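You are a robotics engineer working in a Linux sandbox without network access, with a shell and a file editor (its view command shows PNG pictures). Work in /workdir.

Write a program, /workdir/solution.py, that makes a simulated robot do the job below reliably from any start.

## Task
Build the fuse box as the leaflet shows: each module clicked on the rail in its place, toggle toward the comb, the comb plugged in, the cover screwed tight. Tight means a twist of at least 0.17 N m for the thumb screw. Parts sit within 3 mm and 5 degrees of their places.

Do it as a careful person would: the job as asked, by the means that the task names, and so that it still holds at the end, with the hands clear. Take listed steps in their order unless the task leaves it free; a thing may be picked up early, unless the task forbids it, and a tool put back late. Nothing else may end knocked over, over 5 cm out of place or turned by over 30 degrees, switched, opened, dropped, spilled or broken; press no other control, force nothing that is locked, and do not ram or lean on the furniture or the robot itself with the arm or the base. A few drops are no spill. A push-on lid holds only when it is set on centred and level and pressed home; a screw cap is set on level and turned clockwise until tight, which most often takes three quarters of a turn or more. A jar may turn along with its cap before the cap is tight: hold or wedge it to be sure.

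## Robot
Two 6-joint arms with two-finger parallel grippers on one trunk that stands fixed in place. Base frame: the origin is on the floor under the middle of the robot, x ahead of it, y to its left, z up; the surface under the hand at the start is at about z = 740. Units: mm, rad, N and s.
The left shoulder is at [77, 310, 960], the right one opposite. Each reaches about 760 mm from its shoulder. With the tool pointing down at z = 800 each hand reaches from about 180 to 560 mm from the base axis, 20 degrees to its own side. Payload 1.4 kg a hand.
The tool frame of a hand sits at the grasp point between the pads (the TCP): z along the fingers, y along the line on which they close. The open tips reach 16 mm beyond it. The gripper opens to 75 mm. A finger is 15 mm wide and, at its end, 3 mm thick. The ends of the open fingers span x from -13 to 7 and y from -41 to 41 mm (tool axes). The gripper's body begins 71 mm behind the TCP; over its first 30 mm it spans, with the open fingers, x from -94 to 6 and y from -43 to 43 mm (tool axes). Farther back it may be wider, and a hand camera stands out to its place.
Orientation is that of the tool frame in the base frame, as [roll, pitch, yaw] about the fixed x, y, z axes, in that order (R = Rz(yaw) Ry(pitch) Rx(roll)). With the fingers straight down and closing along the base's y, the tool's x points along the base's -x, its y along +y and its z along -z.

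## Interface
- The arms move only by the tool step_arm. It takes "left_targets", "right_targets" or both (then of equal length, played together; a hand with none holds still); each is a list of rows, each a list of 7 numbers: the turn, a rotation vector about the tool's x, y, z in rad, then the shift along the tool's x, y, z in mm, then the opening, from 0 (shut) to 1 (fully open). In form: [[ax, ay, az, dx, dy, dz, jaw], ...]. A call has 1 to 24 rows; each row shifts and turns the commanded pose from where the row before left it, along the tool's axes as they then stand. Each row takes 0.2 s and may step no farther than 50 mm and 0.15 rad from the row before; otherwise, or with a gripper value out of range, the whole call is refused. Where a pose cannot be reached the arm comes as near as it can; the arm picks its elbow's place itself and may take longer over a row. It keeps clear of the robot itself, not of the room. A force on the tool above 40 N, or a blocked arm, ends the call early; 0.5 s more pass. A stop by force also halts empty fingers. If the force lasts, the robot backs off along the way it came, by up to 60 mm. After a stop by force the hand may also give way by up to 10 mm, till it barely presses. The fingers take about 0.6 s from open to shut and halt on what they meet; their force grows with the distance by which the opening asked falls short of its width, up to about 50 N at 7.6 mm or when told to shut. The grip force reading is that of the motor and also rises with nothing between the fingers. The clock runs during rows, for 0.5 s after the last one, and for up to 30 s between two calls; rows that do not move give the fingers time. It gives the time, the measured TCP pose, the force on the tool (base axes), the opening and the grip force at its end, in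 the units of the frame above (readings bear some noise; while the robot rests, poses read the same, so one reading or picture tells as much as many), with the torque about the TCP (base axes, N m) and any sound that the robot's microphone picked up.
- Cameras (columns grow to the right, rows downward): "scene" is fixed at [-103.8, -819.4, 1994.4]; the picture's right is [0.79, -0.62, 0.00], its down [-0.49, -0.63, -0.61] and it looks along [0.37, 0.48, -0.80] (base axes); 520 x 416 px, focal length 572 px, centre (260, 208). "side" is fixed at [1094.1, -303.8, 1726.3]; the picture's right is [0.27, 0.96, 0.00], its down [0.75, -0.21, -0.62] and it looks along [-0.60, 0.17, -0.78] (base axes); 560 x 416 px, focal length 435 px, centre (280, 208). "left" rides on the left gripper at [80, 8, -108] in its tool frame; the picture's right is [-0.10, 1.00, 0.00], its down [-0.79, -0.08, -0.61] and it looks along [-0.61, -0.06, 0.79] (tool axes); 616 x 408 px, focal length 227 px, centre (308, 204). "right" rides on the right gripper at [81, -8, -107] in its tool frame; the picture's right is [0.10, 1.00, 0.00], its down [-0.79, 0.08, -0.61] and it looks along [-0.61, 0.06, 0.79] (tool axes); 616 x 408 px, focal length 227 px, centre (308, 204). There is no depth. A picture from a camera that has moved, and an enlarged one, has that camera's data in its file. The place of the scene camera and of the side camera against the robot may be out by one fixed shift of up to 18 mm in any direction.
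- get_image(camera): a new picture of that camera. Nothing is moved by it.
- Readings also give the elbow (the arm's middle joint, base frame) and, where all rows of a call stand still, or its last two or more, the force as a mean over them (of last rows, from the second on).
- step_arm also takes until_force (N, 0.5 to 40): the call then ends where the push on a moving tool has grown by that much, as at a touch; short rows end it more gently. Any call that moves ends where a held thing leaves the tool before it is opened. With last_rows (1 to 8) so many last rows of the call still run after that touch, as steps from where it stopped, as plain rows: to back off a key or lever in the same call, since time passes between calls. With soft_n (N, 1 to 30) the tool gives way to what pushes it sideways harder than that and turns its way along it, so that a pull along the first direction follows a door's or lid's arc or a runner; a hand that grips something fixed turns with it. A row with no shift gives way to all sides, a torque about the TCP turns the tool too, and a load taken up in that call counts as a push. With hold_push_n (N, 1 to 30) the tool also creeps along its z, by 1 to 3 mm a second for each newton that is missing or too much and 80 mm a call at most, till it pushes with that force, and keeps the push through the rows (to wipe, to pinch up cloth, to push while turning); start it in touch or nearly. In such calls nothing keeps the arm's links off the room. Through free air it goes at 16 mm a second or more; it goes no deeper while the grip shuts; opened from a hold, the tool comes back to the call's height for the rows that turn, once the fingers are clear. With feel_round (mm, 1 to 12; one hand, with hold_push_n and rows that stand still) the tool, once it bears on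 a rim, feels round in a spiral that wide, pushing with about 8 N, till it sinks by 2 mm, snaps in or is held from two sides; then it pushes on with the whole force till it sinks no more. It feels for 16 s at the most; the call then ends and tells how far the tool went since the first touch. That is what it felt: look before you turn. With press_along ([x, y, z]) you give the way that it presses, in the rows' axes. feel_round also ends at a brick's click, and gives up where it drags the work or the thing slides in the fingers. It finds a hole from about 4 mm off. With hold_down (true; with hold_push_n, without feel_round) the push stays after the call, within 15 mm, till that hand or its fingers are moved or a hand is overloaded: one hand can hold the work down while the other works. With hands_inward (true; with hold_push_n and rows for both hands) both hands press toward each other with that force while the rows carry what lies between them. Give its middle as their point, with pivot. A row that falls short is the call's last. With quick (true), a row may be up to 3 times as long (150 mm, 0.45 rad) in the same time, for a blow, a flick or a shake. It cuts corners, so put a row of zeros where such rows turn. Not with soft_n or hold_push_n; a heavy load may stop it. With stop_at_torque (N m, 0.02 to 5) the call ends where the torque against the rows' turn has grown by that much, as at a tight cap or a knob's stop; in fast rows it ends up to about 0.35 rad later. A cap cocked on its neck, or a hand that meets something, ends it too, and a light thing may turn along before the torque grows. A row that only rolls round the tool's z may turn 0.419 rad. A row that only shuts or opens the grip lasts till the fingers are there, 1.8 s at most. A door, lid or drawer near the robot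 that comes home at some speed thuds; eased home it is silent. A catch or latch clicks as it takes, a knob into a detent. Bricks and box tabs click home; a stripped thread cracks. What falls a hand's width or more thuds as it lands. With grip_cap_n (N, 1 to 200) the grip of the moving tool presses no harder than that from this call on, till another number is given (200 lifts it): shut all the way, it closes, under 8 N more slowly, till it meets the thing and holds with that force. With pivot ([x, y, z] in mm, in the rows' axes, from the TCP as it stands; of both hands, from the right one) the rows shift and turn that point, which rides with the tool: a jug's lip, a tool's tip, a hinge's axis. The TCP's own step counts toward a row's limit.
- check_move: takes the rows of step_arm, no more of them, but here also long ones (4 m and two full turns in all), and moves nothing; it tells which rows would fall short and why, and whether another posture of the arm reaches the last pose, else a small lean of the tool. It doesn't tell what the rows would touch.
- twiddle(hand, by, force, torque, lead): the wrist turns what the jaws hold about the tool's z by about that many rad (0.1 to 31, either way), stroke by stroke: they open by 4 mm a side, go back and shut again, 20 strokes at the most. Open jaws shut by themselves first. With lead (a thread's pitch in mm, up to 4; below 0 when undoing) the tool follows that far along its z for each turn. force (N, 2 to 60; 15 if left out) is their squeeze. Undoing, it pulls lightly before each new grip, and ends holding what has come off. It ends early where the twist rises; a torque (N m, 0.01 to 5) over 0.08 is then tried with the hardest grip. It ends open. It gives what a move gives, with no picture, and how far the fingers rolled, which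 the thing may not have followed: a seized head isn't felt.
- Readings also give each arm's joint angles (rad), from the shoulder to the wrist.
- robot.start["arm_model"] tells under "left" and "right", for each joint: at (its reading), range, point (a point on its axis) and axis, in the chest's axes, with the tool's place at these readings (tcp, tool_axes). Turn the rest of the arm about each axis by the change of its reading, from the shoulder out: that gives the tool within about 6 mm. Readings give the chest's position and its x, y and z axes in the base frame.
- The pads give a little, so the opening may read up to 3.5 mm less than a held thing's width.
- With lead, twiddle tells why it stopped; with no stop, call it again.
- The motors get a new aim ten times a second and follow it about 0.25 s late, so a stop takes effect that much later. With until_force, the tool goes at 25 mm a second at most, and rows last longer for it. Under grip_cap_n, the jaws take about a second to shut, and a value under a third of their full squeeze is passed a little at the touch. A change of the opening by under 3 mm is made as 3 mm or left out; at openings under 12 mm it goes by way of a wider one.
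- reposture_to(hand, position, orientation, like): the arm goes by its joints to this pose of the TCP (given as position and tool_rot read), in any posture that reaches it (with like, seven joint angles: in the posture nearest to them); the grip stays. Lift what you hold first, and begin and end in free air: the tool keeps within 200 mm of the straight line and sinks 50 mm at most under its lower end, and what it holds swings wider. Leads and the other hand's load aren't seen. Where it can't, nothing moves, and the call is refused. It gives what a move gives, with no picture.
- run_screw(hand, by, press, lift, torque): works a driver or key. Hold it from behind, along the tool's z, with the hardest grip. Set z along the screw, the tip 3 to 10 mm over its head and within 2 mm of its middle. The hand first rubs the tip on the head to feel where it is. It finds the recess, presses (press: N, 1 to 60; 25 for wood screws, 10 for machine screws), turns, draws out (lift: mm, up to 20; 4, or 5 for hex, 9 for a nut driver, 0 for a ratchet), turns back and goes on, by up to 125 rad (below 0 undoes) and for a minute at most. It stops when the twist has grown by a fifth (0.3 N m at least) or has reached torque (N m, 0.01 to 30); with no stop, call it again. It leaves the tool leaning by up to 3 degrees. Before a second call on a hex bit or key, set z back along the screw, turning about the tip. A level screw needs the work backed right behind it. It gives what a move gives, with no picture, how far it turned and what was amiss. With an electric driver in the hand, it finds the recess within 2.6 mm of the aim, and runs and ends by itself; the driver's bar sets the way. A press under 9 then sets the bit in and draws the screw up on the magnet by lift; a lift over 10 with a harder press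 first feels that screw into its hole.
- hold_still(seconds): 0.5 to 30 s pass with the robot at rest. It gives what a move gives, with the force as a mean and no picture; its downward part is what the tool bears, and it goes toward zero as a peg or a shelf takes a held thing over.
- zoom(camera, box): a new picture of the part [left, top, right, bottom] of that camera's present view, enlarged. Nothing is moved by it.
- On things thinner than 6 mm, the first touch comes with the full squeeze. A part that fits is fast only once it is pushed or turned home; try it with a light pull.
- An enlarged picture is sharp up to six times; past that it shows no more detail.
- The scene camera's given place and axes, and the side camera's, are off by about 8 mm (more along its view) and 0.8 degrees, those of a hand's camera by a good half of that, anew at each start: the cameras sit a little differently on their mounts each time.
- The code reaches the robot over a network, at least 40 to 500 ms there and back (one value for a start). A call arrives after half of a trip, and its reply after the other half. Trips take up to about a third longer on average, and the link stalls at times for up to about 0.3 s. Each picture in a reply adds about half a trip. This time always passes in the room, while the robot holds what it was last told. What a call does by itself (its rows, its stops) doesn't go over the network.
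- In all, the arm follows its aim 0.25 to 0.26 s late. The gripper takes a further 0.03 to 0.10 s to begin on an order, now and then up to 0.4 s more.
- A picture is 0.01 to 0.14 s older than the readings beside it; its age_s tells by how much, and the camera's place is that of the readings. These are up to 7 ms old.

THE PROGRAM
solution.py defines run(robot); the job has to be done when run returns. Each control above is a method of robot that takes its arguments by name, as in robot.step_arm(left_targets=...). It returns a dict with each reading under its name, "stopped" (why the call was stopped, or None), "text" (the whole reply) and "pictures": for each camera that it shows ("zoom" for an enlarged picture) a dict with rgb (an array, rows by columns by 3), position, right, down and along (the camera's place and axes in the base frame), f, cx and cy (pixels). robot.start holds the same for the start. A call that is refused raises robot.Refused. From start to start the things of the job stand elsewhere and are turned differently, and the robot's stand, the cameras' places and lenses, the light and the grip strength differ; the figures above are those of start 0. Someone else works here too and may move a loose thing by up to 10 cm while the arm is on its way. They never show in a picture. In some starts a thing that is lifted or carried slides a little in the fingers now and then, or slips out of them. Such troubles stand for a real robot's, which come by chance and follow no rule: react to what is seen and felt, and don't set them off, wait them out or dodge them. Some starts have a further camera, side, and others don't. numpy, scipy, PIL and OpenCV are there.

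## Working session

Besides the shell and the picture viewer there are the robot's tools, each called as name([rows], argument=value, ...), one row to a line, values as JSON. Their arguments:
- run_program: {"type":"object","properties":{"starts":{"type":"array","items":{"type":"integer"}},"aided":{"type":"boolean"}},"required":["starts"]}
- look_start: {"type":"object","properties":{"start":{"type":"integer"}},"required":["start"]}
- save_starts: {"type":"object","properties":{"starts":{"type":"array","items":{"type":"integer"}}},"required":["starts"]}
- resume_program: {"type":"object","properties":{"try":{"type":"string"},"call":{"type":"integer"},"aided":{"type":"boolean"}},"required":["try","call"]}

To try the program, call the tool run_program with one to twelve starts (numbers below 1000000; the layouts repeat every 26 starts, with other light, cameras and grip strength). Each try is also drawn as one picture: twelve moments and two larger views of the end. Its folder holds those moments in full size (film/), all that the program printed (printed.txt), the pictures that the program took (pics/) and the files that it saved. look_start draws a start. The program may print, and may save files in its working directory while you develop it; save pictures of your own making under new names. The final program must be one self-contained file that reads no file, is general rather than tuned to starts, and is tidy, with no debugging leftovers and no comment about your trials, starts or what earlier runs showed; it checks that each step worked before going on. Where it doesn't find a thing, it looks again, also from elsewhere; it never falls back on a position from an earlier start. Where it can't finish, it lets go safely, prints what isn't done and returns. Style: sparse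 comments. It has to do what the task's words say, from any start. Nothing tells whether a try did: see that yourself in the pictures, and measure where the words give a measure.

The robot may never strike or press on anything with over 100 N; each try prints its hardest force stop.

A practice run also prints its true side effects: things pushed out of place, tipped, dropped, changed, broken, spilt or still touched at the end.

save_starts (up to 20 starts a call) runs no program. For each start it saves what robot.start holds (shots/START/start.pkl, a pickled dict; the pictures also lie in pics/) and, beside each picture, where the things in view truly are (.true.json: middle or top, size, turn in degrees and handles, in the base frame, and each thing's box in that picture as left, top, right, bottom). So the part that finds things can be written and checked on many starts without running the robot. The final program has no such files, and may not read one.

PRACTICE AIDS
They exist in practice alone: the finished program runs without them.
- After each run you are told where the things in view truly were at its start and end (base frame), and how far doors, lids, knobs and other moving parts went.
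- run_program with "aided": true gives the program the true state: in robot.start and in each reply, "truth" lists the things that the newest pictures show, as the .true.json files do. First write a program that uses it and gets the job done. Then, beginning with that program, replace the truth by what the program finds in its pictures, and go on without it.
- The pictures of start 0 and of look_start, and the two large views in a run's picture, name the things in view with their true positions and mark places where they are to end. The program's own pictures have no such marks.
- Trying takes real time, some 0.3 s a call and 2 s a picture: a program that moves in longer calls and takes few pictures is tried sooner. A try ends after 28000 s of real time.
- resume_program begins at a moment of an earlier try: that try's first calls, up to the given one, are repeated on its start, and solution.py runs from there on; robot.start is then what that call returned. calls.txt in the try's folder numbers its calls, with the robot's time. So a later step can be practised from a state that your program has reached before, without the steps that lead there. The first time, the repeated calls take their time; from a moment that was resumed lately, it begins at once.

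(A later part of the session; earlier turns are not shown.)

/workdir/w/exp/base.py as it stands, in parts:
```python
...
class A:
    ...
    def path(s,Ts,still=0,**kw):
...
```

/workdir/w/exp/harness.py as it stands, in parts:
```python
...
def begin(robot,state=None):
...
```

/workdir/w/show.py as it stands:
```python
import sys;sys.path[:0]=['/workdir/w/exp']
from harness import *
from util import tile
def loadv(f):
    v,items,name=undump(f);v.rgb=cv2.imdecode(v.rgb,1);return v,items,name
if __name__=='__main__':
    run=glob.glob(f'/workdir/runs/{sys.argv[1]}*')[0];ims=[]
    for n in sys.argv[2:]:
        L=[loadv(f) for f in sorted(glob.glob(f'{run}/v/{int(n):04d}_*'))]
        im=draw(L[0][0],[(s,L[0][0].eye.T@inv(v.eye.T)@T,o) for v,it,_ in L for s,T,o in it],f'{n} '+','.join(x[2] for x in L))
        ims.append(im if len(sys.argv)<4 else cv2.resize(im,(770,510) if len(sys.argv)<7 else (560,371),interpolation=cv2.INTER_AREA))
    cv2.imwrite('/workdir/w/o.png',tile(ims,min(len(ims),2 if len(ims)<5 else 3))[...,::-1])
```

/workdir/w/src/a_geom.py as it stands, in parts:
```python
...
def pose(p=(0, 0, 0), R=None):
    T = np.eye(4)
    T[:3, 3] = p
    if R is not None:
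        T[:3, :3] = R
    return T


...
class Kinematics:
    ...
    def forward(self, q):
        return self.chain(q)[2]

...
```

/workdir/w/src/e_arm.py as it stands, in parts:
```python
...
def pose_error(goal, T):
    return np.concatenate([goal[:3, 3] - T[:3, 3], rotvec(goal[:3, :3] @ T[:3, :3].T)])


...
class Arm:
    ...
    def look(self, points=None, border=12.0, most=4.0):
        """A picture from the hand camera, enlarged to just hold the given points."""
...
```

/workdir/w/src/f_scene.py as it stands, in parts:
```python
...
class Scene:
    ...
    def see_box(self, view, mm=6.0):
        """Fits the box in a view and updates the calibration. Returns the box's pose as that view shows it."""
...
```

resume_program(try="026_start0", call=653)

```text
start 0: the program ran to its end; ended at 1549 s after 380 calls; force stops 4, the hardest at 432 N; side effects: fb breaker3 is still touched; picture: runs/027_start0/film.png
truly, at the start (base frame, mm): fuse box middle [613.0, -129.0, 785.0], turned -88.0 degrees; neutral bar middle [628.0, 413.0, 754.0], turned -138.0 degrees; earth bar middle [695.0, 91.0, 754.0], turned -92.0 degrees; busbar comb middle [425.0, -260.0, 756.0], turned -73.0 degrees; fuse box cover middle [596.0, -546.0, 785.0], turned -93.0 degrees; earth leakage module middle [581.0, 152.0, 766.0], turned -97.0 degrees; rail breaker middle [405.0, 229.0, 792.0], turned -97.0 degrees; rail breaker middle [422.0, 372.0, 792.0], turned -97.0 degrees; rail breaker middle [527.0, 263.0, 792.0], turned -97.0 degrees; rail breaker middle [521.0, 215.0, 792.0], turned -97.0 degrees; rail breaker middle [417.0, 324.0, 792.0], turned -97.0 degrees; rail breaker middle [411.0, 277.0, 792.0], turned -97.0 degrees; thumb screw middle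 [383.0, -149.0, 755.0], turned -94.0 degrees; thumb screw middle [314.0, -272.0, 755.0], turned 6.0 degrees; cover board middle [516.0, -450.0, 754.0], turned -93.0 degrees; breaker board middle [508.0, 289.0, 749.0], turned -97.0 degrees
truly, at the end (base frame, mm): fuse box middle [343.0, 8.0, 785.0], turned -91.0 degrees; neutral bar middle [402.0, 53.0, 776.0], turned 89.0 degrees; earth bar middle [401.0, -39.0, 776.0], turned -91.0 degrees; busbar comb middle [294.0, -363.0, 749.0], turned 59.0 degrees; fuse box cover middle [596.0, -546.0, 785.0], turned -93.0 degrees; earth leakage module middle [332.0, 63.0, 803.0], turned -91.0 degrees; rail breaker middle [331.0, 35.0, 803.0], turned -91.0 degrees; rail breaker middle [354.0, 15.0, 806.0], turned -89.0 degrees; rail breaker middle [331.0, -7.0, 803.0], turned -91.0 degrees; rail breaker middle [332.0, -34.0, 872.0], turned -89.0 degrees; rail breaker middle [417.0, 324.0, 792.0], turned -97.0 degrees; rail breaker middle [411.0, 277.0, 792.0], turned -97.0 degrees; thumb screw middle [288.0, -465.0, 752.0], turned -11.0 degrees; thumb screw middle [314.0, -272.0, 755.0], turned 6.0 degrees; breaker board middle [508.0, 289.0, 749.0], turned -97.0 degrees; cover board middle [516.0, -450.0, 754.0], turned -93.0 degrees
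 STOP left stopped in row 24 (left hand): the arm was blocked; the commanded pose is now the measured one
[1013]   wiggle [0. 0. 0.] [ 8.5 -5.1 84.  -4.2 -3.7  0.2] [ 0.4 -0.8  1.3]
[1014] STOP left stopped in row 24 (left hand): the arm was blocked; the commanded pose is now the measured one
[1015]   wiggle [-0. -0. -0.] [ 8.7 -6.4 84.  -4.7 -3.9  0.3] [ 0.6 -1.1  1.3]
[1016] STOP left stopped in row 24 (left hand): the arm was blocked; the commanded pose is now the measured one
[1017]   wiggle [0.  0.8 0. ] [ 8.9 -6.7 83.9 -4.7 -3.9  0.3] [ 0.7 -0.6  1. ]
[1018] STOP left stopped in row 24 (left hand): the arm was blocked; the commanded pose is now the measured one
[1019]   wiggle [-0.  -0.8 -0. ] [ 9.  -6.9 84.  -4.9 -4.   0.3] [-1.   0.1  0.1]
[1020] STOP left stopped in row 24 (left hand): the arm was blocked; the commanded pose is now the measured one
[1021]   wiggle [0.8 0.  0. ] [ 9.4 -8.8 84.2 -5.1 -3.9  0.3] [ 0.6 -0.2  1.4]
[1022] STOP left stopped in row 24 (left hand): the arm was blocked; the commanded pose is now the measured one
[1023]   wiggle [-0.8 -0.  -0. ] [  9.5 -10.5  83.8  -5.4  -3.9   0.3] [-0.1 -0.9  1.3]
[1024] STOP left stopped in row 24 (left hand): the arm was blocked; the commanded pose is now the measured one
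[1025]   wiggle [0.  1.6 0. ] [  9.6 -11.5  84.3  -5.6  -3.9   0.3] [ 1.1 -1.4  1.6]
[1026] STOP left stopped in row 24 (left hand): the arm was blocked; the commanded pose is now the measured one
[1027]   wiggle [-0.  -1.6 -0. ] [  9.5 -11.4  83.8  -5.7  -4.    0.3] [ 0.8 -0.6  1.1]
[1028] STOP left stopped in row 24 (left hand): the arm was blocked; the commanded pose is now the measured one
[1029]   wiggle [1.6 0.  0. ] [  9.5 -28.6  77.7  -7.8  -3.6  -0.1] [ 1.1 -2.9  1. ]
[1030]   wiggle [-1.6 -0.  -0. ] [  8.3 -29.4  65.9  -7.7  -3.3   0.1] [-3.7 -0.8 34.1]
[1031] STOP left stopped in row 3 (left hand): the arm was blocked; the commanded pose is now the measured one
[1032]   press 4 [  9.9 -34.7  75.9  -9.1  -3.9   0.3] [-0.9 -0.3  1.1]
[1033] box not seen 0.31
    st=J.bring(th);mark(J,'holding');J.fit_module(st);mark(J,th.name)
                                     ~~~~~~~~~~~~^^^^
  File "/workdir/w/src/i_build.py", line 130, in fit_module
    goal = self.enter(arm, goal, rim, 4)
  File "/workdir/w/src/i_build.py", line 91, in enter
    goal = self.sight(arm)
  File "/workdir/w/src/i_build.py", line 12, in sight
    raise Trouble("the box was not seen")
e_arm.Trouble: the box was not seen

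[1033] == STATE crash
```

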